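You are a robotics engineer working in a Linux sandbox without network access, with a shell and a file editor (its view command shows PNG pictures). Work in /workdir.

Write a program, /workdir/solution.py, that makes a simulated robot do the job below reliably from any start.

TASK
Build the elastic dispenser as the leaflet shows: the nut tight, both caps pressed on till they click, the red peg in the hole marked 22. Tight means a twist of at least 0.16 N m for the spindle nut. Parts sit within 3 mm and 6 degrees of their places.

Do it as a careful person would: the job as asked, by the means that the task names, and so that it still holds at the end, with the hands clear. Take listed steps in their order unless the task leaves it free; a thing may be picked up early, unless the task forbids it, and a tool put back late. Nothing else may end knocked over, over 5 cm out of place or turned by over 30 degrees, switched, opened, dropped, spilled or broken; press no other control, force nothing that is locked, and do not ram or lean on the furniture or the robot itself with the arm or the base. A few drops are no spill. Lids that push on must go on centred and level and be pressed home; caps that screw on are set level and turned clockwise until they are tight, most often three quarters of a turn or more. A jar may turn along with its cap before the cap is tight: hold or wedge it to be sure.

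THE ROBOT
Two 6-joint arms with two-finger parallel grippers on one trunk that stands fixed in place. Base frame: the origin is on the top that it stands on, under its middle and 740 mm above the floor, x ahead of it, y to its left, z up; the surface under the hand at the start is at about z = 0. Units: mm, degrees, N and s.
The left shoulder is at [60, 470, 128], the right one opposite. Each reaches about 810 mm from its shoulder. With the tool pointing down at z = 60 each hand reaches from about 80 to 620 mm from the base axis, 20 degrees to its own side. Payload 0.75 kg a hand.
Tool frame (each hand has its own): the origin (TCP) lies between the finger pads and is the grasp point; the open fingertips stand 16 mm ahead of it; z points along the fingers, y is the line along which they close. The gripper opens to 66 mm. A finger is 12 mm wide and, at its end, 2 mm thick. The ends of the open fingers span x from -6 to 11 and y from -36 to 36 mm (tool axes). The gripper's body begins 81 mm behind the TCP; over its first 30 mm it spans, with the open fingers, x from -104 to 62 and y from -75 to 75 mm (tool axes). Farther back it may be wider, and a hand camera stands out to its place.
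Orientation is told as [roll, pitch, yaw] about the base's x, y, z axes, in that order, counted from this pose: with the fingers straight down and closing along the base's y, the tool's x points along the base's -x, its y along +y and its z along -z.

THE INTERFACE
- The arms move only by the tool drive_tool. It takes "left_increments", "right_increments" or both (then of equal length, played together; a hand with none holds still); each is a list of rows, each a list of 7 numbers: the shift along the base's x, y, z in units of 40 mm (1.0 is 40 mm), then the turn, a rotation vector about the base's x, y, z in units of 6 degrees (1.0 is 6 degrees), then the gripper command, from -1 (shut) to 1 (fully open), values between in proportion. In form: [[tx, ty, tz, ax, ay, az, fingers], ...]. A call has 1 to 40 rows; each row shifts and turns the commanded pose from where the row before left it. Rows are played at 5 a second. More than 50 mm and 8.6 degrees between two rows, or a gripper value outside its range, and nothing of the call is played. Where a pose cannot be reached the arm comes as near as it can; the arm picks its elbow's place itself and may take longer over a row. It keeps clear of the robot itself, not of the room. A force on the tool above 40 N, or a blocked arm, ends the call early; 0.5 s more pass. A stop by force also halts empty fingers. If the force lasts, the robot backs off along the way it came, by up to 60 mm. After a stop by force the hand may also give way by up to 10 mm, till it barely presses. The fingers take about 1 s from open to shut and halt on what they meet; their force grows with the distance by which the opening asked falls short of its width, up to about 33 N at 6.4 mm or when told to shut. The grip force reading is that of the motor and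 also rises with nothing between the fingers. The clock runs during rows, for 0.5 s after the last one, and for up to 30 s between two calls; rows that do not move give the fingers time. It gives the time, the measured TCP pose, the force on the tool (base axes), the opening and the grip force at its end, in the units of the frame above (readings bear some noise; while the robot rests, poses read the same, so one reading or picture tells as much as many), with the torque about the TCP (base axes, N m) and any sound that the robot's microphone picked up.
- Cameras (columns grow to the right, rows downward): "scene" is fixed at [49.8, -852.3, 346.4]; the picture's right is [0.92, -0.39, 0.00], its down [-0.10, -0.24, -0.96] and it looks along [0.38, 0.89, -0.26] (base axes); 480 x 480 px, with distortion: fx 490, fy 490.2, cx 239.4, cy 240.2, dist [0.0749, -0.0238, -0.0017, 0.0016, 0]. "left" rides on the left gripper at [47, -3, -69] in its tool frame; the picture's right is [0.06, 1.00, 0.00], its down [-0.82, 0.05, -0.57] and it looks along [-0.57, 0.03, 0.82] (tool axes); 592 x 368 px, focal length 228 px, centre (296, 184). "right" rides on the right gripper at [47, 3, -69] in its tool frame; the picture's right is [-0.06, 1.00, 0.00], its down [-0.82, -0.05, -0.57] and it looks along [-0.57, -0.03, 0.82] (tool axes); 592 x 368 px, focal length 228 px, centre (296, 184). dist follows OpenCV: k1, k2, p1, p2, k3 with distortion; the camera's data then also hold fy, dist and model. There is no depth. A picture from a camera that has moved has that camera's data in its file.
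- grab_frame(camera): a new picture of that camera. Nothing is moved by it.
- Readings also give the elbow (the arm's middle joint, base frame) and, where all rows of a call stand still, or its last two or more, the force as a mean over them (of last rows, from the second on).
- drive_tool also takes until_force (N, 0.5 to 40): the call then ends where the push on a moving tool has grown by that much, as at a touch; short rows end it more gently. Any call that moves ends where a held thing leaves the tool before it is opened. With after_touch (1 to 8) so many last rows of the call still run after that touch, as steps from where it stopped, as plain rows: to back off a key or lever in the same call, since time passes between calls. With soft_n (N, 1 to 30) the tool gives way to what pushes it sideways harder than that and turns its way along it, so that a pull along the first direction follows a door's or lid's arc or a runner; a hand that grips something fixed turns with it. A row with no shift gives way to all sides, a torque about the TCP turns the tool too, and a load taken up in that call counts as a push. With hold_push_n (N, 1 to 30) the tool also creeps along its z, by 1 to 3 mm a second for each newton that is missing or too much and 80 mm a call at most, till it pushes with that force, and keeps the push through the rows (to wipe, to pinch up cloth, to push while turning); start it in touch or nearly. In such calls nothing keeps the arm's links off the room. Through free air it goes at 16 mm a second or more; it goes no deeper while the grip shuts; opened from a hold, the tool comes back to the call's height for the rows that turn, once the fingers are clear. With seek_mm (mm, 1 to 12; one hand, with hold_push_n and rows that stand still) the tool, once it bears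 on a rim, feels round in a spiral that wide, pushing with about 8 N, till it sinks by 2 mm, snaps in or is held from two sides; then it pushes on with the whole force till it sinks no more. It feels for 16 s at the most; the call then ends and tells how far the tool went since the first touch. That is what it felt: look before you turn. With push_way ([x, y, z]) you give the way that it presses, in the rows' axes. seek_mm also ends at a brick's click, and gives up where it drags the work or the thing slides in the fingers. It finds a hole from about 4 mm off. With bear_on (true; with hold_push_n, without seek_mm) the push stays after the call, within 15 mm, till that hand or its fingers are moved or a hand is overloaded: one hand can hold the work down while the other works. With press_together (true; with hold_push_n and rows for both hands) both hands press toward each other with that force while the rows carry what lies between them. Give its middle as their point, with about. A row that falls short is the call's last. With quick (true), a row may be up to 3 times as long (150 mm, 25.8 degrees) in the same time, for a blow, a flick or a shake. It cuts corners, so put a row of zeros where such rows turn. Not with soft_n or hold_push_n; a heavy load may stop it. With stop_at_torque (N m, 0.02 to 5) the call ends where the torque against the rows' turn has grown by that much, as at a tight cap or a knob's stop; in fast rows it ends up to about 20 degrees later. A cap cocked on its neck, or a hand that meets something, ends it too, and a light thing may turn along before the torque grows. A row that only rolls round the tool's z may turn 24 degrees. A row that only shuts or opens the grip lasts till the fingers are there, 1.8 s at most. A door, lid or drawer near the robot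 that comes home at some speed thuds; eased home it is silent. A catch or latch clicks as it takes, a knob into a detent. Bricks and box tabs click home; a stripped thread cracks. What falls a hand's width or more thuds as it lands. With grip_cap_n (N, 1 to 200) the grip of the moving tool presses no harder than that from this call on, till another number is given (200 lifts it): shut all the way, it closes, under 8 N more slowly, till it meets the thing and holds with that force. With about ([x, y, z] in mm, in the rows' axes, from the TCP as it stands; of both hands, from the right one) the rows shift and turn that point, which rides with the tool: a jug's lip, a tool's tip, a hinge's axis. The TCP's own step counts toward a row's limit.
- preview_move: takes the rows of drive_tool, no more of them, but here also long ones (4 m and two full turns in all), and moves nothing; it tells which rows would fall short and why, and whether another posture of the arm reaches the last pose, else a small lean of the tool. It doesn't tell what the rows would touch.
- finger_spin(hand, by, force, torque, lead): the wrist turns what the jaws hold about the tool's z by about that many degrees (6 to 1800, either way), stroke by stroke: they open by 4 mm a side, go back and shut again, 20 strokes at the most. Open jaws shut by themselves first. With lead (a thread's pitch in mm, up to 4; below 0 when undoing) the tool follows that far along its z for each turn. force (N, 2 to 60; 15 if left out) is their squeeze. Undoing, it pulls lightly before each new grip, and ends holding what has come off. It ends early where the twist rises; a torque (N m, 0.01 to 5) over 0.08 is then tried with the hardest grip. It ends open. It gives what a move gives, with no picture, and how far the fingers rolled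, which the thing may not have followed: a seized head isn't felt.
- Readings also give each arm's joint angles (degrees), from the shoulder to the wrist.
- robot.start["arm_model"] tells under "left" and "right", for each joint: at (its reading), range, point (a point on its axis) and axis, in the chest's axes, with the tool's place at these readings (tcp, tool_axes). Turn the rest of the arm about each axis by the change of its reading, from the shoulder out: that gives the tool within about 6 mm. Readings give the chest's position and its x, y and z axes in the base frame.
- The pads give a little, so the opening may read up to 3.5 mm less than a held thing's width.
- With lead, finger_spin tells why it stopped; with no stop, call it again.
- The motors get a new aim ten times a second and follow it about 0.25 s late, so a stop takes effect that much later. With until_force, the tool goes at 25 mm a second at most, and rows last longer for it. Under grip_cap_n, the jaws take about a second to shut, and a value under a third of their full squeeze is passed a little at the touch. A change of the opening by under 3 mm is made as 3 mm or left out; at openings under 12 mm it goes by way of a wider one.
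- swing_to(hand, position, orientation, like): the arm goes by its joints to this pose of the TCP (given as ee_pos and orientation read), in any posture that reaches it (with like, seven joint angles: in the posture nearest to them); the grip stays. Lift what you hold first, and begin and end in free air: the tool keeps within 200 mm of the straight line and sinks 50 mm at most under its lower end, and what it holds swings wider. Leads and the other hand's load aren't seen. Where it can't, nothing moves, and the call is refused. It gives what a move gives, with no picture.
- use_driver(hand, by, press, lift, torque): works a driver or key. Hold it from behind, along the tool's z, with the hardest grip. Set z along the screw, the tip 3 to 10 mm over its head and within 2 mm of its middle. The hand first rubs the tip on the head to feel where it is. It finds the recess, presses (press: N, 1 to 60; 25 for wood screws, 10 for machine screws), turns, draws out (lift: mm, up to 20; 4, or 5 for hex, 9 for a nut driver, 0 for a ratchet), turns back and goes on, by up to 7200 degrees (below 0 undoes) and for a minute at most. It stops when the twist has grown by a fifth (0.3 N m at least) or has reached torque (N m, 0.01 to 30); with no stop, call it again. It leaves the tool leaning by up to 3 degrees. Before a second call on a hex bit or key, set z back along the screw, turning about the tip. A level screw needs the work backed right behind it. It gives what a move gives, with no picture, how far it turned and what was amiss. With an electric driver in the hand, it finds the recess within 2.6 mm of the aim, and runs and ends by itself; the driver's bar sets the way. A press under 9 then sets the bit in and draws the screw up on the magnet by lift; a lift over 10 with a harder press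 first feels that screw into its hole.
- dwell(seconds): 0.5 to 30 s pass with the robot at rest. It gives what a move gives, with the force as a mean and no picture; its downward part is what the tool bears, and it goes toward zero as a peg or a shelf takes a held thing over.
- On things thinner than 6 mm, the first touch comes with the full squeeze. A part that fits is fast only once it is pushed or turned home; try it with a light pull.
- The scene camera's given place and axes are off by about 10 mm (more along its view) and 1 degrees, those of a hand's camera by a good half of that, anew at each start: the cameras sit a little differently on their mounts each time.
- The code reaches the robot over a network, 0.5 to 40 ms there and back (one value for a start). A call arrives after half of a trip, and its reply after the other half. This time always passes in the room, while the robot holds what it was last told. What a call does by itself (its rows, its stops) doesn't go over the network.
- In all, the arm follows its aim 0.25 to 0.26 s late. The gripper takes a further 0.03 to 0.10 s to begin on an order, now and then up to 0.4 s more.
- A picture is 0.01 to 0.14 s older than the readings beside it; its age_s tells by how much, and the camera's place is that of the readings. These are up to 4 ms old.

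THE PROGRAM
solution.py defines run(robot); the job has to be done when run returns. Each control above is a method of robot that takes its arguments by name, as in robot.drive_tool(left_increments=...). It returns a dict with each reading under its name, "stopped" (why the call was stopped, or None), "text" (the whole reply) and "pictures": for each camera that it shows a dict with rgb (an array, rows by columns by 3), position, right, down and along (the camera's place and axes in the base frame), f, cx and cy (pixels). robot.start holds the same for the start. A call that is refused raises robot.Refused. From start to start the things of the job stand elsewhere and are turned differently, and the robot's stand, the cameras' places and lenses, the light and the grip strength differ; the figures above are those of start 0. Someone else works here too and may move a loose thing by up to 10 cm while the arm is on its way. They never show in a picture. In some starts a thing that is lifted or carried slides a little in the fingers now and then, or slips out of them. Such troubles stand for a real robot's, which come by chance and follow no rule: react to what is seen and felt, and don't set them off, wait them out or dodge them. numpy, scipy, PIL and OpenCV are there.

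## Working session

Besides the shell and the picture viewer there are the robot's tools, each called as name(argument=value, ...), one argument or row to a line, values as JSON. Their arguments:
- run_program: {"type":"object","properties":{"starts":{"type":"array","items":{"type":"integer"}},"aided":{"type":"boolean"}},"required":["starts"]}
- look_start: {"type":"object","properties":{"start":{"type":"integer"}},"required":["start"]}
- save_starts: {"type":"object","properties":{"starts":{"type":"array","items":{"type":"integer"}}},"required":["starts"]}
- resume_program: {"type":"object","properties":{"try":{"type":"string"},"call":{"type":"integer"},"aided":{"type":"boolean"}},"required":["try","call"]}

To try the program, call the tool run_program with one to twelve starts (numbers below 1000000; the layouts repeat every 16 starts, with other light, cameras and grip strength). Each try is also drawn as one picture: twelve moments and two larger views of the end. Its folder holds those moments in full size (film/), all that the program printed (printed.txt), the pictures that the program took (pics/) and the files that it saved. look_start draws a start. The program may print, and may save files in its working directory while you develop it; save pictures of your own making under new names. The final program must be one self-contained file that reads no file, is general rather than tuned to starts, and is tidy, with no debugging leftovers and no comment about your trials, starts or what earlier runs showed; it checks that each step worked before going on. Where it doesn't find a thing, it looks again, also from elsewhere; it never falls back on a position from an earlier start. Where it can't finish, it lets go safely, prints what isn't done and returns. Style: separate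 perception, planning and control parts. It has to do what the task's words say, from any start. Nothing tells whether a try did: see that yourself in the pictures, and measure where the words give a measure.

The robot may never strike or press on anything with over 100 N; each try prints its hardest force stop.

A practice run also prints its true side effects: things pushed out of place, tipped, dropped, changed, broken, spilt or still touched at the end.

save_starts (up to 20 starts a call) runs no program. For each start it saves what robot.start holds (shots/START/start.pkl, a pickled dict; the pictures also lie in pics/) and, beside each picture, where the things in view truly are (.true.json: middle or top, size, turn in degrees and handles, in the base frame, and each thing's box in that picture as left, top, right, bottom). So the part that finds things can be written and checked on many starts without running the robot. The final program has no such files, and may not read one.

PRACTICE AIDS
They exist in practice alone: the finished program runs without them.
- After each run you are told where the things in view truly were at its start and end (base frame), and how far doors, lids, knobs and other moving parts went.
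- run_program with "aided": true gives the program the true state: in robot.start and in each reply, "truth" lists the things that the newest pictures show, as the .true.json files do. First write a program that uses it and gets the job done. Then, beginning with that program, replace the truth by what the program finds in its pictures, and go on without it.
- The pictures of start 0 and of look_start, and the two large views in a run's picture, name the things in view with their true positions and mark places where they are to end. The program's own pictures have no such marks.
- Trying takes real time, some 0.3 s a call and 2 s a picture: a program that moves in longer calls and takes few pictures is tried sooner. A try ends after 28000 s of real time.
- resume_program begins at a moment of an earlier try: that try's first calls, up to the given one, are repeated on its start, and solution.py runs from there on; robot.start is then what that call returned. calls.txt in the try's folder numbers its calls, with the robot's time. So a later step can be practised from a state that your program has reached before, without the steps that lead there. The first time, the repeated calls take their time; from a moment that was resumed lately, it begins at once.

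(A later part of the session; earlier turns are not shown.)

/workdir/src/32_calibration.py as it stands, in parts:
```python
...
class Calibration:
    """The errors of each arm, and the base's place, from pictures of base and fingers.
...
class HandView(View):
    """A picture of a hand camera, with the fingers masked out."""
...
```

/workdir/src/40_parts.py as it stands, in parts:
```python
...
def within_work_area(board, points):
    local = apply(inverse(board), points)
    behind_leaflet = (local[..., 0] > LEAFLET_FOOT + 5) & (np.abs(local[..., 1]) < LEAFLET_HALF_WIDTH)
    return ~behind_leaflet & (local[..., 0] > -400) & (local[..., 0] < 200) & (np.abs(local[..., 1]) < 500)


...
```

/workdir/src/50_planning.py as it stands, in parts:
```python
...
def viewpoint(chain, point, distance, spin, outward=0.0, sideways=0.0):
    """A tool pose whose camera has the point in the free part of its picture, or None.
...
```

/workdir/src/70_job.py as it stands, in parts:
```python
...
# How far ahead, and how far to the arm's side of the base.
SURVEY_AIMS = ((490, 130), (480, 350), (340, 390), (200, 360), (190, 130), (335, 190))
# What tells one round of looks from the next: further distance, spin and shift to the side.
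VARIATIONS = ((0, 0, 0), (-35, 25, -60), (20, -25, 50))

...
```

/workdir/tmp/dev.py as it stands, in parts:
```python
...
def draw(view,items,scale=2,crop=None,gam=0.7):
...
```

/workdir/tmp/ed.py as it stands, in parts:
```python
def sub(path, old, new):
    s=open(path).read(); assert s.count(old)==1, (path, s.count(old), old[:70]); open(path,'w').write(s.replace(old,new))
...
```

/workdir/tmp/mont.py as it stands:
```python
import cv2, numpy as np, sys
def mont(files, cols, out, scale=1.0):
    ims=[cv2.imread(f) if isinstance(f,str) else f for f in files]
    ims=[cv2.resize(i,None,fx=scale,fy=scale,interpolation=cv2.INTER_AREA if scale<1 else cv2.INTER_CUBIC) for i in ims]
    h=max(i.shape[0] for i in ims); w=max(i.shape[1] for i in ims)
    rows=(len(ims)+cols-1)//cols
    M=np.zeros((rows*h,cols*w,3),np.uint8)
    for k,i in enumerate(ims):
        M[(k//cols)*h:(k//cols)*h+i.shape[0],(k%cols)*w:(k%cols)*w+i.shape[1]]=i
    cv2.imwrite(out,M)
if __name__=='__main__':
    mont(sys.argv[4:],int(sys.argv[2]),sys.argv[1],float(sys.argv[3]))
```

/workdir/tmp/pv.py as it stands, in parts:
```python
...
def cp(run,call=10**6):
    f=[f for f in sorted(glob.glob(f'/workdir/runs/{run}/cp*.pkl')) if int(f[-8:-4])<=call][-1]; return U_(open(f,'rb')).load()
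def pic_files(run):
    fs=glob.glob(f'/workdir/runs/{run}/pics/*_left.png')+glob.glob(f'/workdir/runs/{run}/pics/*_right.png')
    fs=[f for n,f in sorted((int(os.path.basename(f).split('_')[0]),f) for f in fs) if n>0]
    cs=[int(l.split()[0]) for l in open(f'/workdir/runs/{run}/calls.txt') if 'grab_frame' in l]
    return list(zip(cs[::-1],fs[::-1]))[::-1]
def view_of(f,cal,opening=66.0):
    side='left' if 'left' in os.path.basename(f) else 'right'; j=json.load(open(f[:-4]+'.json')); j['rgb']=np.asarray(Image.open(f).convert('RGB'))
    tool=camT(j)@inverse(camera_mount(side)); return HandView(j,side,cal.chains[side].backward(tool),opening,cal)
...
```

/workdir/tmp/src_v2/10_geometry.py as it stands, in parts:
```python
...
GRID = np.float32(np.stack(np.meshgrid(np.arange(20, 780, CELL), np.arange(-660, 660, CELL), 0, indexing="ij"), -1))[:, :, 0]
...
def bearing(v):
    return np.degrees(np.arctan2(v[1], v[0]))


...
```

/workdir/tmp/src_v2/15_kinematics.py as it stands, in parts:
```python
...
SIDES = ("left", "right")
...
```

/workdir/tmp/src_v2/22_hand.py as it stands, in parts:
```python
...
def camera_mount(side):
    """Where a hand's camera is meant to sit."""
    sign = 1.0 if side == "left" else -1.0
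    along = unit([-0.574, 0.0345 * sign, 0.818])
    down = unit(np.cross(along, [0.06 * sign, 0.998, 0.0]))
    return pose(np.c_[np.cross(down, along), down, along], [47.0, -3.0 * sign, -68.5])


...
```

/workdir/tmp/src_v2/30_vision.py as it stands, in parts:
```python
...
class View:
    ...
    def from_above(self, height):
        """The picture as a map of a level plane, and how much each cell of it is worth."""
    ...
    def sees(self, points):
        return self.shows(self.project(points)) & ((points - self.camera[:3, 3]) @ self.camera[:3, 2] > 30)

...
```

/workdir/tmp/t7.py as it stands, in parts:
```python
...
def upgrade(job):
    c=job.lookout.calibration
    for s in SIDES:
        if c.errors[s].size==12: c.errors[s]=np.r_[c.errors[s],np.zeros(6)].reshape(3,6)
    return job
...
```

```bash
cd /workdir && sed -n 261,500p src/70_job.py; cat tmp/dbg.py tmp/r0.py tmp/r1.py tmp/res.sh tmp/pv.py tmp/ed.py tmp/tr.sh tmp/t7.py
```

```text
    @staticmethod
    def enter(arm, held, aim, within):
        """Sets the held part down till it gets to the aim, a little aside after each miss; tells whether it did."""
        misses = []
        while arm.lower(held, shifted(aim, likeliest_offset(misses)), 3.0) > within:
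            misses.append((arm.tool @ held - aim)[:3, 3])
            note(f"missed {misses[-1].round(1)}", 1)  #D
            if len(misses) == 5:
                return False
            arm.rise(8)
        return True

    def insert(self, arm, part, held, seat):
        """Slides the held part onto its pin or into its hole as far as it goes lightly, and lets go."""
        kind = part.kind
        engaged = kind.entry - seat[2] - (3 if kind is NUT else 6)
        for _ in range(4):
            held, aim, short = self.hover(arm, part, held, seat)
            checkpoint(self, "hover " + kind.name, side=arm.side, part=part, held=held, aim=aim, seat=seat)  #D
            if not self.enter(arm, held, shifted(aim, engaged * UP), 1.5 if kind is NUT else 3.0):
                continue
            note(f"entered {(arm.tool @ held - aim)[:3, 3].round(1)} F{arm.reading('contact_force').round()}", 1)  #D
            arm.lower(held, shifted(aim, (engaged - 1.5 if kind is NUT else max(short, 0.7)) * UP), 5.0, gain=0.0)
            note(f"down {(arm.tool @ held - aim)[:3, 3].round(1)} F{arm.reading('contact_force').round()}", 1)  #D
            view = arm.look()
            seen = in_fingers(kind, view, held, self.scene.things(part))
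            keep(view, [(kind.shape, view.tool @ (held if seen is None else seen)), (BASE, self.scene.base)], "down")  #D
            if seen is not None and Part(kind, view.tool @ seen).lean < 9 and (view.tool @ seen - aim)[2, 3] < engaged + 3:
                return self.let_go(arm, kind)
            arm.rise(engaged + 12)
        raise Trouble(f"the {kind.name} would not go on")

    def bring(self, part, seat):
        """Takes a loose part to its seat, by way of other places where one grip cannot do it."""
        for _ in range(6):
            self.lookout.inspect(part)
            planner = self.planner(part)
            move = planner.plan(part, self.scene.base @ pose(p=seat))
            if move is None:
                raise Trouble(f"there is no way to move the {part.kind.name}")
            note(f"plan {move.side} final {move.final} tilt {angle_between(move.pick[:3, 2], -UP):.0f} cost {move.cost:.1f}", 1)  #D
            arm = self.lookout.use(move.side)
            held = self.pick(arm, part, move.pick)
            if move.final:
                self.insert(arm, part, held, seat)
                self.scene.loose.remove(part)
                return
            target = planner.put(part.kind, arm.side, held, move.targets)[1]
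            if target is None:
                raise Trouble(f"the {part.kind.name} cannot be set down as it lies in the fingers")
            self.set_down(arm, part, held, target @ inverse(held))
        raise Trouble(f"the {part.kind.name} did not get to its seat")

    @staticmethod
    def push(arm, force):
        """Presses straight down, harder and harder, till it clicks or the force is reached."""
        start, free, calm, clicks = arm.tool, arm.bias, arm.load, arm.clicks
        for _ in range(40):
            if arm.clicks > clicks or arm.load > min(force + calm, HARDEST_PUSH):
                break
            fix = 0.7 * turn_of(start[:3, :3] @ arm.tool[:3, :3].T)
            shift = 0.7 * (start - arm.tool)[:3, 3] * (1, 1, 0) - 2.5 * UP
            arm.play([pose(turn(fix) @ arm.command[:3, :3], arm.command[:3, 3] + shift)])
            note(f"  push {(arm.tool - start)[:3, 3].round(1)} lean {angle_between(arm.tool[:3, 2], start[:3, 2]):.1f} F{arm.reading('contact_force').round()} clicks {arm.clicks}", 2)  #D
        arm.rest(free)

    def press_home(self, part, force):
        """Presses a cap or the peg down with the tips of the shut fingers."""
        top = apply(part.place, part.kind.shape.height * UP)
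        side, tool = self.planner(None).press(top, self.lookout.working)
        arm = self.lookout.use(side)
        arm.asked = FULL_OPEN
        arm.travel(shifted(tool, 32 * UP), self.lookout.terrain(added=part))
        arm.move(shifted(tool, 20 * UP), pace=8)
        seen = refit(part, [arm.look()], (2, 2, 0.5, 0.3, 0.3, 0.3), others=self.scene.things())
        note(f"press {side} lean {angle_between(tool[:3, 2], -UP):.0f} {show(seen)} moved {(seen.middle - part.middle).round(1)}", 1)  #D
        if seen.merit == 0:
            raise Trouble(f"the {part.kind.name} is not where it was")
        arm.grip(0)
        arm.lower(FINGERTIPS, shifted(tool, seen.middle - part.middle + 1.5 * UP) @ FINGERTIPS, 3.5)
        checkpoint(self, "press " + part.kind.name, side=arm.side, part=part)  #D
        self.push(arm, force)
        arm.rise(25)
        arm.grip(FULL_OPEN)

    def tighten(self, nut, seat):
        """Turns the nut down stroke by stroke, at the end in small steps, till the twist is there."""
        side, tool = self.planner(None).spinner(nut, STROKE)
        arm, held = self.lookout.use(side), inverse(tool) @ nut.place
        arm.asked = pick_opening(NUT)
        arm.travel(shifted(tool, 25 * UP), self.lookout.terrain(added=nut))
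        foot = pose(p=held[:3, 3])
        arm.lower(foot, tool @ foot, 5.0)
        arm.rest()
        idle = []
        for _ in range(16):
            arm.spin(-STROKE / 2 - 6 - arm.chain.sign * arm.joints[5])
            arm.spin(6)
            idle.append(arm.reading("wrist_torque")[2])
            view = arm.look()
            nut = refit(nut, [view], (2, 2, 2, 0.3, 0.3, 0.3))
            if nut.merit == 0:
                keep(view, [(NUT.shape, nut.place)], "miss")  #D
                raise Trouble("the spindle nut is not where it was")
            for _ in range(2):
                arm.nudge(foot, pose((arm.tool @ foot)[:3, :3], nut.place[:3, 3]))
            free_turn = 360 * (nut.place[2, 3] - BOARD_TOP - seat[2] - 2.2) / THREAD_PITCH
            arm.grip(0)
            note(f"stroke h {nut.place[2, 3] - BOARD_TOP - seat[2]:.1f} m{nut.merit:.2f} off {(apply(arm.tool, held[:3, 3]) - nut.place[:3, 3]).round(1)} lean {angle_between(arm.tool[:3, 2], -UP):.1f} F{arm.reading('contact_force').round()} w{arm.opening} idle {idle[-1]}", 1)  #D
            if not arm.holds(NUT):
                raise Trouble("the fingers missed the spindle nut")
            tight = self.stroke(arm, np.median(idle), free_turn)
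            note(f"  turned off {(apply(arm.tool, held[:3, 3]) - nut.place[:3, 3]).round(1)} F{arm.reading('contact_force').round()} T{arm.reading('wrist_torque')[2]}", 1)  #D
            arm.grip(pick_opening(NUT))
            if tight:
                arm.rise(30)
                return
        raise Trouble("the spindle nut did not get tight")

    @staticmethod
    def stroke(arm, idle, free_turn):
        """Turns the nut on to the end of the stroke, in small steps past free_turn; tells whether it got tight."""
        start, twists = arm.chain.sign * arm.joints[5], [0.0]
        while np.mean(twists[-3:]) < TIGHT_TWIST:
            angle, loaded = arm.chain.sign * arm.joints[5], twists[-1] > 0.09
            if angle > STROKE / 2 + (20 if loaded else -3) or len(twists) > 150:
                return False
            arm.spin(2.0 if loaded else np.clip(min(start + free_turn, STROKE / 2) - angle, 7, 35))
            twists.append(arm.reading("wrist_torque")[2] - idle)
            if twists[-1] > 0.06: note(f"  q6 {arm.joints[5]:.1f} twist {twists[-1]:.2f} w{arm.opening}", 2)  #D
        return True

    def make_safe(self):
        """Frees the working hand: what it still holds goes back to where it was taken from."""
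        if self.lookout.working is not None:
            arm, carried, self.carried = self.lookout.arms[self.lookout.working], self.carried, None
            if carried is not None and arm.holds(carried[0].kind):
                self.carried = carried
                arm.rise(15)
                self.set_down(arm, *carried)
            arm.grip(min(arm.opening + 12, FULL_OPEN))
            arm.rise(30)
            arm.grip(FULL_OPEN)


# ----------------------------------------------------------------------------
# Control: the job
# ----------------------------------------------------------------------------

STEPS = [(kind, seat) for kind in LEAFLET_ORDER for seat in kind.seats]
SEATED_WITHIN = 2.2
ATTEMPTS = 8


class Job:
    def __init__(self, robot):
        self.lookout = Lookout(robot)
        self.handler = Handler(self.lookout)

    def loose_part(self, kind, seat, attempt):
        """The part to take for a seat: an upright one that is near, and another one if that has failed."""
        scene = self.lookout.scene
        parts = sorted((part for part in scene.loose if part.kind is kind),
                       key=lambda part: 3 * part.lean + gap(part.middle, apply(scene.base, seat)))
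        if not parts:
            raise Trouble(f"no {kind.name} was found")
        return parts[attempt // 2 % len(parts)]

    def clicks(self):
        return sum(arm.clicks for arm in self.lookout.arms.values())

    def do_step(self, kind, seat, attempt, clicks):
        """Brings a part to its seat, unless it is there, makes it fast and sees that it is down.

        clicks is the number of clicks that were heard before this step.
        """
        scene = self.lookout.scene
        part, height = self.lookout.check_seat(kind, seat) if attempt else (None, None)
        if part is not None:
            scene.loose = [other for other in scene.loose if other.kind is not kind or gap(other.middle, part.middle) > 8]
        if part is None or (height > SEATED_WITHIN and kind not in (NUT, CAP, PEG)):
            scene.loose += [part] * (part is not None)
            self.handler.bring(part or self.loose_part(kind, seat, attempt), seat)
            part, height = self.lookout.check_seat(kind, seat)
        if part is not None and kind in (NUT, CAP, PEG):
            checkpoint(self, "fasten " + kind.name, part=part, seat=seat)  #D
            if kind is NUT:
                self.handler.tighten(part, seat)
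            else:
                self.handler.press_home(part, HARDEST_PUSH if kind is CAP and self.clicks() == clicks else LIGHT_PUSH)
            part, height = self.lookout.check_seat(kind, seat)
        if part is None or height > SEATED_WITHIN:
            raise Trouble(f"the {kind.name} is not down on its seat")
        if kind is CAP and self.clicks() == clicks and (attempt < 2 or height > 1):
            raise Trouble("the pin cap has not clicked")
        scene.fitted.append((kind, seat))

    def assemble(self):
        """Goes through the steps in their order; gives those that are not done."""
        for number, (kind, seat) in enumerate(STEPS):
            if self.lookout.scene and number < len(self.lookout.scene.fitted): continue  #D
            checkpoint(self, kind.name)  #D
            clicks = self.clicks()
            for attempt in range(ATTEMPTS):
                try:
                    if attempt:
                        self.handler.make_safe()
                    if attempt or self.lookout.scene is None:
                        self.lookout.survey()
                    self.do_step(kind, seat, attempt, clicks)
                    break
                except Trouble as trouble:
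                    print(f"{kind.name}: {trouble}")
                    note(f"TROUBLE {trouble}", 1)  #D
            else:
                return STEPS[number:]
        return []

    def withdraw(self):
        """Lets go and takes the hands clear."""
        for _ in range(3):
            try:
                self.handler.make_safe()
                if self.lookout.working is not None:
                    self.lookout.park(self.lookout.arms[self.lookout.working])
                return
            except Trouble as trouble:
                print(trouble)


def run(robot):
    job = Job(robot)
    left = job.assemble()
    job.withdraw()
    print("Not done: " + ", ".join(kind.name for kind, _ in left) if left else "The dispenser is built.")
import pickle,os,time,copyreg,traceback
np.set_printoptions(precision=2,suppress=True,linewidth=200)
DBG=dict(calls=0,level=1,log=None,kept=0,robot=None,t0=time.process_time(),stop=None)
class Spy:
    def __init__(s,r): s._r=r; s.start=r.start; s.Refused=r.Refused; s.truth={}; s.last=None
    def __getattr__(s,n):
        f=getattr(s._r,n)
        def g(**k):
            DBG['calls']+=1; r=f(**k); s.last=r
            if r.get('truth'): s.truth=r['truth']
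            t=r.get('text','')
            snd=[l for l in t.splitlines() if any(w in l.lower() for w in('sound','heard','click','thud','crack'))]
            if r.get('stopped') or snd: note(f"   !{n} {str(r.get('stopped'))[:110]} {snd}",1)
            return r
        return g
def note(t,level=1):
    if DBG['log'] is None: DBG['log']=open('dbg.txt','w')
    DBG['log'].write(f"{DBG['calls']} {t}\n"); DBG['log'].flush()
    if level<=0: print(t)
def show(p): return f"{p.kind.name.split()[-1]}{p.middle.round().astype(int)}t{p.lean:.0f}m{p.merit:.2f}"
def keep(view,items,tag):
    DBG['kept']+=1
    pickle.dump((dict((k,view.picture[k]) for k in('rgb','f','cx','cy')),view.side,view.joints,view.opening,[(SHAPES.index(s),T) for s,T in items]),open(f"k{DBG['calls']:04d}_{tag}{DBG['kept']}.pkl",'wb'))
SHAPES=[k.shape for k in LEAFLET_ORDER]+[BASE,BOARD]
class P_(pickle.Pickler):
    def persistent_id(s,o):
        if isinstance(o,Spy): return 'robot'
        if isinstance(o,Kind): return 'k%d'%[k.name for k in LEAFLET_ORDER].index(o.name)
        if isinstance(o,type) and o.__name__ in globals() and globals()[o.__name__] is o and o.__module__==Job.__module__: return 'c'+o.__name__
class U_(pickle.Unpickler):
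    def persistent_load(s,i): return DBG['robot'] if i=='robot' else LEAFLET_ORDER[int(i[1:])] if i[0]=='k' else globals()[i[1:]]
def checkpoint(job,tag,**extra):
    job=DBG['job']; rd=job.lookout.arms['left'].readings
    note(f"== {tag}  clock {rd.get('clock')} cpu {time.process_time()-DBG['t0']:.0f}",1)
    for k in ('pictures','truth','text'): rd.pop(k,None)
    P_(open(f"cp{DBG['calls']:04d}.pkl",'wb')).dump((job,extra,DBG['calls']))
    if DBG['stop'] and tag.startswith(DBG['stop']): raise SystemExit
def restore(robot,path):
    DBG['robot']=Spy(robot); job,extra,calls=U_(open(path,'rb')).load(); DBG['calls']=calls; DBG['job']=job
    return job,extra
def run(robot):
    DBG['robot']=robot=Spy(robot); DBG['job']=job=Job(robot)
    try:
        left=job.assemble(); job.withdraw(); note(f"END left {len(left)}",0); checkpoint(job,'end')
    except SystemExit: pass
    except Exception: note(traceback.format_exc(),0)
def run(robot):
    job,x=restore(robot,CP); DBG['stop']=STOP
    try: left=job.assemble(); job.withdraw(); note(f"END left {len(left)}",0)
    except SystemExit: pass
    except Exception: note(traceback.format_exc(),0)
#!/bin/bash
# usage: res.sh run call stop [script]
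printf "CP='/workdir/runs/$1/cp%04d.pkl'\nSTOP='$3' or None\n" $2 > /workdir/tmp/cfg.py
cd /workdir; python build.py tmp/dbg.py tmp/cfg.py ${4:-tmp/r1.py}
# views from a run's pics folder
exec(open('/workdir/tmp/dev.py').read()); exec(open('/workdir/tmp/dbg.py').read())
from PIL import Image
def note(t,level=1):
    if VERB[0]: print(t)
VERB=[True]
def cp(run,call=10**6):
    f=[f for f in sorted(glob.glob(f'/workdir/runs/{run}/cp*.pkl')) if int(f[-8:-4])<=call][-1]; return U_(open(f,'rb')).load()
def pic_files(run):
    fs=glob.glob(f'/workdir/runs/{run}/pics/*_left.png')+glob.glob(f'/workdir/runs/{run}/pics/*_right.png')
    fs=[f for n,f in sorted((int(os.path.basename(f).split('_')[0]),f) for f in fs) if n>0]
    cs=[int(l.split()[0]) for l in open(f'/workdir/runs/{run}/calls.txt') if 'grab_frame' in l]
    return list(zip(cs[::-1],fs[::-1]))[::-1]
def view_of(f,cal,opening=66.0):
    side='left' if 'left' in os.path.basename(f) else 'right'; j=json.load(open(f[:-4]+'.json')); j['rgb']=np.asarray(Image.open(f).convert('RGB'))
    tool=camT(j)@inverse(camera_mount(side)); return HandView(j,side,cal.chains[side].backward(tool),opening,cal)
def views_at(run,calls,cal,opening=66.0):
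    return [view_of(f,cal,opening) for n,f in pic_files(run) if n in calls]
def sub(path, old, new):
    s=open(path).read(); assert s.count(old)==1, (path, s.count(old), old[:70]); open(path,'w').write(s.replace(old,new))
def between(path, a, b, new):
    s=open(path).read(); i=s.index(a); j=s.index(b,i) if b else len(s); open(path,'w').write(s[:i]+new+s[j:])
S,K,V,C,PT,SC,P,A,J=[f'/workdir/src/{n}.py' for n in ('20_shapes','21_kit','30_vision','32_calibration','40_parts','45_scene','50_planning','60_arm','70_job')]
#!/bin/bash
# usage: tr.sh run [context] : lines before each trouble
grep -v "  lower\|  q6\|  push\|stock" runs/$1/dbg.txt | cut -c1-130 | grep -B${2:-3} TROUBLE
exec(open('/workdir/tmp/pv.py').read()); VERB[0]=False
def upgrade(job):
    c=job.lookout.calibration
    for s in SIDES:
        if c.errors[s].size==12: c.errors[s]=np.r_[c.errors[s],np.zeros(6)].reshape(3,6)
    return job
if __name__=='__main__' and 'SKIP' not in globals():
  job=upgrade(cp('026_start101',97)[0]); L=job.lookout; sc=L.scene
  vs=[view_of(f,L.calibration) for c,f in pic_files('026_start101') if 14<c<27 or 39<c<=50]
  allowed=within_work_area(sc.board,GRID)
  sco=np.array([likeness(TURNTABLE,vs,l) for l in (12,0)]).max(0)*allowed
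  for p in islice(peaks(sco,29),6):
    near=best_views(vs,p+32*UP,2); part=identify(TURNTABLE,near,p,12,sc.things()[:1]); fit=fit_shape(TURNTABLE.shape,near,part.place,(1,1,1,1,1,1),(1.5,))
    print(p,sco[cell_of(p)].round(2),show(part),round(fit.support,2),rim_hue_error(TURNTABLE,part.place,near))
  near=best_views(vs,np.array([255,158,32.]),3); part=identify(TURNTABLE,near[:2],np.array([255,158,0.]),12); print(show(part),sco[cell_of(np.array([255,158.]))])
  mont([draw(v,[(TURNTABLE.shape,part.place)],.8) for v in near],3,'/workdir/tmp/m.png')
```

```bash
cd /workdir && cat tmp/dev.py; ls shots | head -40; ls shots/0 shots/0/pics; cat tmp/pl1.py
```

```text
import glob,pickle,sys,json,os,time
sys.path.insert(0,'/workdir/tmp')
from mont import mont
for _f in sorted(glob.glob('/workdir/src/*.py')): exec(compile(open(_f).read(),_f,'exec'))
np.set_printoptions(precision=2,suppress=True,linewidth=170)
def camT(p): 
    U,_,V=np.linalg.svd(np.c_[p['right'],p['down'],p['along']]); return pose(U@V,p['position'])
def draw(view,items,scale=2,crop=None,gam=0.7):
    im=(255*(view.rgb[:,:,::-1]/255.)**gam).astype(np.uint8); im=im.copy(); im[view.free==0]//=2
    x0,y0=0,0
    if crop: x0,y0,w,h=[int(v) for v in crop]; x0=int(np.clip(x0,0,592-w)); y0=int(np.clip(y0,0,368-h)); im=im[y0:y0+h,x0:x0+w]
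    im=cv2.resize(im,None,fx=scale,fy=scale,interpolation=cv2.INTER_CUBIC)
    for k,(sh,T) in enumerate(items):
        m=view.edge_matches(sh,T,[o for j,o in enumerate(items) if j!=k],1.5)
        if m is None: continue
        px=view.project(apply(T,m.points)); ok=(m.trust>0.15)&(np.linalg.norm(px-m.pixels,axis=1)<1)
        for q,o in zip(px,ok): cv2.circle(im,tuple(np.round(((q-[x0,y0]+.5)*scale-.5)*16).astype(int)),14,(255,0,255) if o else (0,0,255),-1,cv2.LINE_AA,4)
    return im
def recal(run):
    LOG,err,base,tr=pickle.load(open(f'/workdir/runs/{run}/log.pkl','rb'))
    cal=Calibration(); ok=[]
    for s in ('right','left'):
        ok.append(cal.learn([HandView(p,side,q,w,cal) for tag,side,q,w,p,t in LOG if tag=='cal' and side==s]))
    return cal,ok,LOG,tr
0
1
10
11
12
13
14
15
2
3
4
5
6
7
8
9
shots/0:
pics
start.pkl

shots/0/pics:
000_left.json
000_left.png
000_left.true.json
000_right.json
000_right.png
000_right.true.json
000_scene.json
000_scene.png
000_scene.true.json
exec(open('/workdir/tmp/dev.py').read())
NM=dict(zip(('brake washer','reel turntable','elastic roll','reel cover','spindle nut','guide roller','bridge plate','pin cap','length peg'),LEAFLET_ORDER))
def truth_of(n):
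    T=[]
    for f in glob.glob(f'/workdir/shots/{n%16}/pics/*.true.json'):
        for t in json.load(open(f))['things']:
            if not any(t['name']==u['name'] and t['centre']==u['centre'] for u in T): T.append(t)
    return T
chains={s:Kinematics(s) for s in SIDES}
for n in map(int,sys.argv[1:]):
    tr=truth_of(n); g=lambda nm:[t for t in tr if t['name']==nm][0]
    b=g('dispenser kit board'); board=pose(turn_z(b['yaw']+90),[*b['centre'][:2],0]); b=g('dispenser base'); base=pose(turn_z(b['yaw']),[*b['centre'][:2],12])
    loose=[]
    for t in tr:
        if t['name'] in NM:
            k=NM[t['name']]; R=turn_z(t['yaw'])@(FLIP if t['tilt']>90 else np.eye(3))
            loose.append(Part(k,pose(R,np.array(t['centre'])-R[:,2]*k.shape.height/2*1.0)))
            if t['tilt']<3: loose[-1].place[2,3]=t['foot_top_z'][0]
    fitted=[]; print(n,'base',b['centre'],b['yaw'],len(loose),end=': ')
    for kind in LEAFLET_ORDER:
        for seat in kind.seats:
            c=[p for p in loose if p.kind is kind]
            if not c: print('MISSING',kind.name,end='; '); continue
            part=c[0]; loose.remove(part); S=base@pose(p=seat)
            for step in range(4):
                t0=time.time()
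                terrain=lambda p:Terrain(board,[(BASE,base)]+[(q.kind.shape,q.place) for q in loose+fitted+([p] if p else [])],loose+[part])
                P=Planner(chains,terrain); m=P.plan(part,S)
                if m is None: print(kind.name.split()[-1],'NONE',end='; '); break
                held=squared_to(m.pick,part); c,put=P.put(kind,m.side,held,m.targets); T=put@inverse(held)
                print(f"{kind.name.split()[-1][:4]}{'' if m.final else '*'+str(put[:2,3].round().astype(int))} {m.side[0]} {angle_between(m.pick[:3,2],-UP):.0f}/{angle_between(T[:3,2],-UP):.0f} c{m.cost:.1f}"+(f" {time.time()-t0:.0f}s" if time.time()-t0>3 else ''),end='; ')
                if m.final: break
                part=Part(kind,put)
                if part.lean>135: part=Part(kind,resting(kind,FLIP,np.r_[part.middle[:2],12]))
                elif part.lean>60: 
                    R=turn_z(bearing(put[:3,2]))@turn([0,np.pi/2,0]); part=Part(kind,pose(R,np.r_[part.middle[:2],12+kind.shape.radius]-R[:,2]*kind.shape.height/2))
                else: part=Part(kind,pose(turn_z(bearing(put[:3,0])),np.r_[part.middle[:2],12]))
            fitted.append(Part(kind,S))
    print()
```

```bash
cd /workdir && export OMP_NUM_THREADS=1 OPENBLAS_NUM_THREADS=1 && cat > tmp/t8.py <<'EOF'
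SKIP=1
exec(open('/workdir/tmp/t7.py').read())
ims=[]
for run in ('026_start101','026_start103','026_start124'):
    f=sorted(glob.glob(f'/workdir/runs/{run}/cp*.pkl'))[1]
    job=upgrade(cp(run,int(f[-8:-4]))[0]); L=job.lookout; sc=L.scene
    pf=pic_files(run)
    vs=[view_of(f,L.calibration) for c,f in pf[:24]]
    vs=vs[6:12]+vs[18:24]
    tot=np.zeros(GRID.shape[:2]); col=np.zeros(GRID.shape)
    for v in vs:
        c,w=v.from_above(25); tot+=(w>0.05); col+=np.exp(c)*w[...,None]
    W=sum(v.from_above(25)[1] for v in vs)
    im=np.clip(col/(W[...,None]+1e-3)-12,0,255).astype(np.uint8)
    cov=np.clip(tot*60,0,255).astype(np.uint8); cov=np.dstack([cov,cov,np.where(within_work_area(sc.board,GRID),cov,120)]).astype(np.uint8)
    ims.append(np.hstack([im[::-1,::-1],cov[::-1,::-1]]))
Image.fromarray(np.vstack(ims)).save('/workdir/tmp/m.png')
EOF
python tmp/t8.py
```

```text
(no output)
```

View /workdir/tmp/m.png

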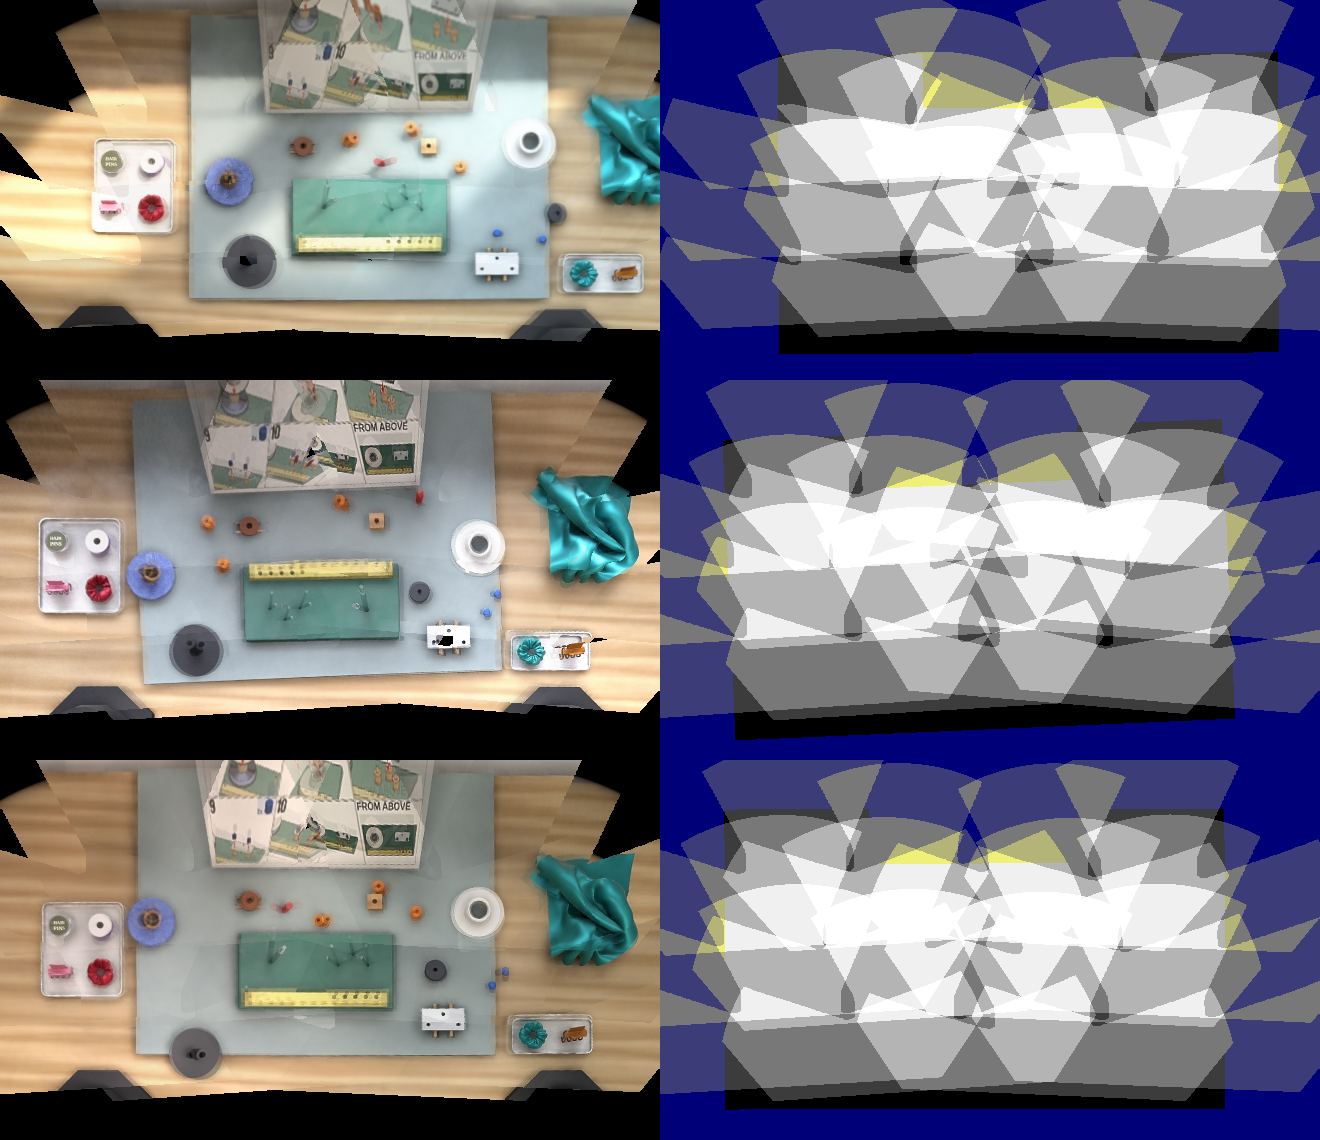

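```bash
cd /workdir && export OMP_NUM_THREADS=1 OPENBLAS_NUM_THREADS=1 && cat > tmp/t9.py <<'EOF'
exec(open('/workdir/tmp/dev.py').read())
cal=Calibration(); pic=dict(rgb=np.zeros((368,592,3),np.uint8),f=228,cx=296,cy=184)
V={s:HandView(pic,s,np.array([50,7,80,0,94,50.]),66,cal) for s in SIDES}
pts=np.array(list(product(range(170,541,8),range(-470,471,8),[25.])))
def cover(aims,by,var=(0,0,0)):
    n=np.zeros(len(pts)); q=np.zeros(len(pts))
    for s in SIDES:
        ch=cal.chains[s]; v=V[s]
        for a,b in aims:
            aim=np.array([a,by-ch.sign*(b+var[2]),20.]); t=viewpoint(ch,aim,290+var[0],var[1]-bearing(aim-ch.shoulder))
            if t is None: continue
            v.camera=t@camera_mount(s); P=pts+(0,by,0); r=P-v.camera[:3,3]; d=np.linalg.norm(r,axis=1)
            ok=v.sees(P)&(-r[:,2]/d>0.66); n+=ok; q=np.maximum(q,ok*(300/d)**2)
    return n,q
for s in SIDES: V[s].free=cv2.erode(V[s].free,np.ones((11,11)))
def score(aims):
    c=0
    for by in (-75,0,60):
        n,q=cover(aims,by); c+=(n==0).mean()*30+(n==1).mean()*2+(n==2).mean()*0.2+np.maximum(1-q,0).mean()*3
    return c
aims=np.array(SURVEY_AIMS,float); best=score(aims); print(best); rng=np.random.default_rng(0); t0=time.time()
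while time.time()-t0<150:
    a=aims.copy(); k=rng.integers(6); a[k]+=np.round(rng.normal(0,2.5,2))*10
    if a[:,0].min()<150 or a[:,0].max()>500 or a[:,1].min()<60 or a[:,1].max()>420: continue
    s=score(a)
    if s<best: best,aims=s,a
print(best,aims.tolist())
for A in (SURVEY_AIMS,aims):
  for var in VARIATIONS:
    print([ [round((n==k).mean(),3) for k in (0,1)] for n,q in (cover(A,by,var) for by in (-75,0,60))])
EOF
python tmp/t9.py
```

```text
1.108307310161279
0.369508050599169 [[470.0, 110.0], [480.0, 360.0], [320.0, 370.0], [220.0, 370.0], [220.0, 160.0], [345.0, 130.0]]
[[np.float64(0.005), np.float64(0.031)], [np.float64(0.005), np.float64(0.031)], [np.float64(0.005), np.float64(0.03)]]
[[np.float64(0.014), np.float64(0.198)], [np.float64(0.014), np.float64(0.196)], [np.float64(0.014), np.float64(0.197)]]
[[np.float64(0.004), np.float64(0.112)], [np.float64(0.003), np.float64(0.096)], [np.float64(0.002), np.float64(0.097)]]
[[np.float64(0.0), np.float64(0.001)], [np.float64(0.0), np.float64(0.001)], [np.float64(0.0), np.float64(0.001)]]
[[np.float64(0.023), np.float64(0.21)], [np.float64(0.023), np.float64(0.201)], [np.float64(0.023), np.float64(0.199)]]
[[np.float64(0.002), np.float64(0.123)], [np.float64(0.002), np.float64(0.114)], [np.float64(0.002), np.float64(0.114)]]
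```

```bash
cd /workdir && export OMP_NUM_THREADS=1 OPENBLAS_NUM_THREADS=1 && cat > tmp/e1.py <<'EOF'
exec(open('/workdir/tmp/ed.py').read())
sub(J,"SURVEY_AIMS = ((490, 130), (480, 350), (340, 390), (200, 360), (190, 130), (335, 190))","SURVEY_AIMS = ((470, 110), (480, 360), (320, 370), (220, 370), (220, 160), (345, 130))")
sub(J,"VARIATIONS = ((0, 0, 0), (-35, 25, -60), (20, -25, 50))","VARIATIONS = ((0, 0, 0), (-10, 20, -15), (15, -20, 25))")
EOF
python tmp/e1.py; sed -i 's/^while time.time()-t0<150/while time.time()-t0<0/' tmp/t9.py; python tmp/t9.py | tail -3;  grep -v "  lower\|  q6\|  push" runs/026_start105/dbg.txt | cut -c1-200 | grep -A40 "== red peg" | head -70
```

```text
[[np.float64(0.0), np.float64(0.001)], [np.float64(0.0), np.float64(0.001)], [np.float64(0.0), np.float64(0.001)]]
[[np.float64(0.005), np.float64(0.113)], [np.float64(0.005), np.float64(0.113)], [np.float64(0.005), np.float64(0.116)]]
[[np.float64(0.0), np.float64(0.086)], [np.float64(0.0), np.float64(0.076)], [np.float64(0.0), np.float64(0.077)]]
716 == red peg  clock 1132.9 cpu 170
720 inspect peg[ 522 -163   31]t2m0.87
720 plan right final True tilt 9 cost 0.9
723 above peg[ 522 -163   30]t1m0.80 moved [ 0.2  0.1 -1. ] arm [-1.3  0.9 29.2]
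729 at grasp [-0.2 -1.4 -1.8]
730 width 12.6 force 23.4
734   in fingers s0.75 n42 turn[-0.  -2.9  0. ] shift[-5.  0.  5.]
734   base near s0.98 n190 d[ 0.5 -0.4 -0.2]
734 hover [ 2.6  5.1 17.5] lean 2.8 yaw 0.0
737   in fingers s0.74 n34 turn[  0.3 -24.9   0.1] shift[-4.5 -0.3  2.6]
737   base near s0.99 n191 d[ 0.2 -0.1 -0. ]
737 hover [ 4.5  3.  18.8] lean 24.9 yaw 0.0
740   in fingers s0.70 n32 turn[0.3 2.3 0. ] shift[ 1.2 -0.4 -1.4]
740   base near s0.98 n180 d[0.5 0.7 0.4]
740 hover [-0.3 -2.5 20.5] lean 2.9 yaw -0.0
743   in fingers s0.62 n18 turn[ 0.  -2.5  0. ] shift[-1.1  0.   0.9]
743   base near s0.96 n191 d[0.6 0.7 0.6]
743 hover [-0.2  1.5 22.3] lean 2.3 yaw 0.0
743 == hover red peg  clock 1167.9 cpu 176
747 entered [-0.4  0.1  6.2] F[3. 7. 1.]
753 down 1.8 [1.2 1.8 3.2] F[3. 5. 0.]
759 base s0.84 n694 moved [0.6 0.6 0. ] -0.1
759   base near s0.87 n406 d[-0.2  0.1  1.2]
759   base near s1.00 n367 d[ 0.4 -0.7  0.2]
759 seat None None
759 TROUBLE the red peg is not down on its seat
787 base s0.70 n926 moved [-0.8 -1.2 -0. ] -0.3
787 stock peg[379 464  11]t4m0.60
792 base s0.79 n662 moved [0.6 2.5 0. ] 0.4
792   base near s0.86 n398 d[ 0.1 -0.1  0.8]
792   base near s1.00 n373 d[ 0.2 -1.8  0.2]
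792 seat None None
797 inspect peg[380 464   8]t5m0.00
797 TROUBLE the red peg is not where it was
825 base s0.74 n1216 moved [-0.7 -2.   0. ] -0.3
825 stock peg[354 -53  26]t91m0.61
829 base s0.77 n674 moved [0.6 1.  0. ] 0.2
829   base near s0.83 n424 d[-0.1  0.1  1.4]
829   base near s1.00 n367 d[ 0.4 -0.9  0. ]
829 seat None None
833 inspect peg[353 -54  34]t89m0.73
```

```bash
cd /workdir && export OMP_NUM_THREADS=1 OPENBLAS_NUM_THREADS=1 && cat > tmp/t10.py <<'EOF'
SKIP=1
exec(open('/workdir/tmp/t7.py').read())
run='026_start105'
job=upgrade(cp(run,743)[0]); L=job.lookout; sc=L.scene
pf=pic_files(run)
vs=[view_of(f,L.calibration,66 if c>750 else 12) for c,f in pf if c in (734,737,740,743,757,759,831,833)]
print([c for c,f in pf if c>720])
mont([draw(v,[],1.0) for v in vs],2,'/workdir/tmp/m.png')
EOF
python tmp/t10.py
```

```text
[723, 734, 737, 740, 743, 757, 759, 764, 766, 768, 770, 772, 774, 777, 779, 781, 783, 785, 787, 790, 792, 795, 797, 802, 804, 806, 808, 810, 812, 815, 817, 819, 821, 823, 825, 827, 829, 831, 833, 838, 840, 842, 844, 846, 848, 851, 853, 855, 857, 859, 861, 864, 866, 868, 870, 875, 877, 879, 881, 883, 885, 888, 890, 892, 894, 896, 898, 901, 903, 905, 907]
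```

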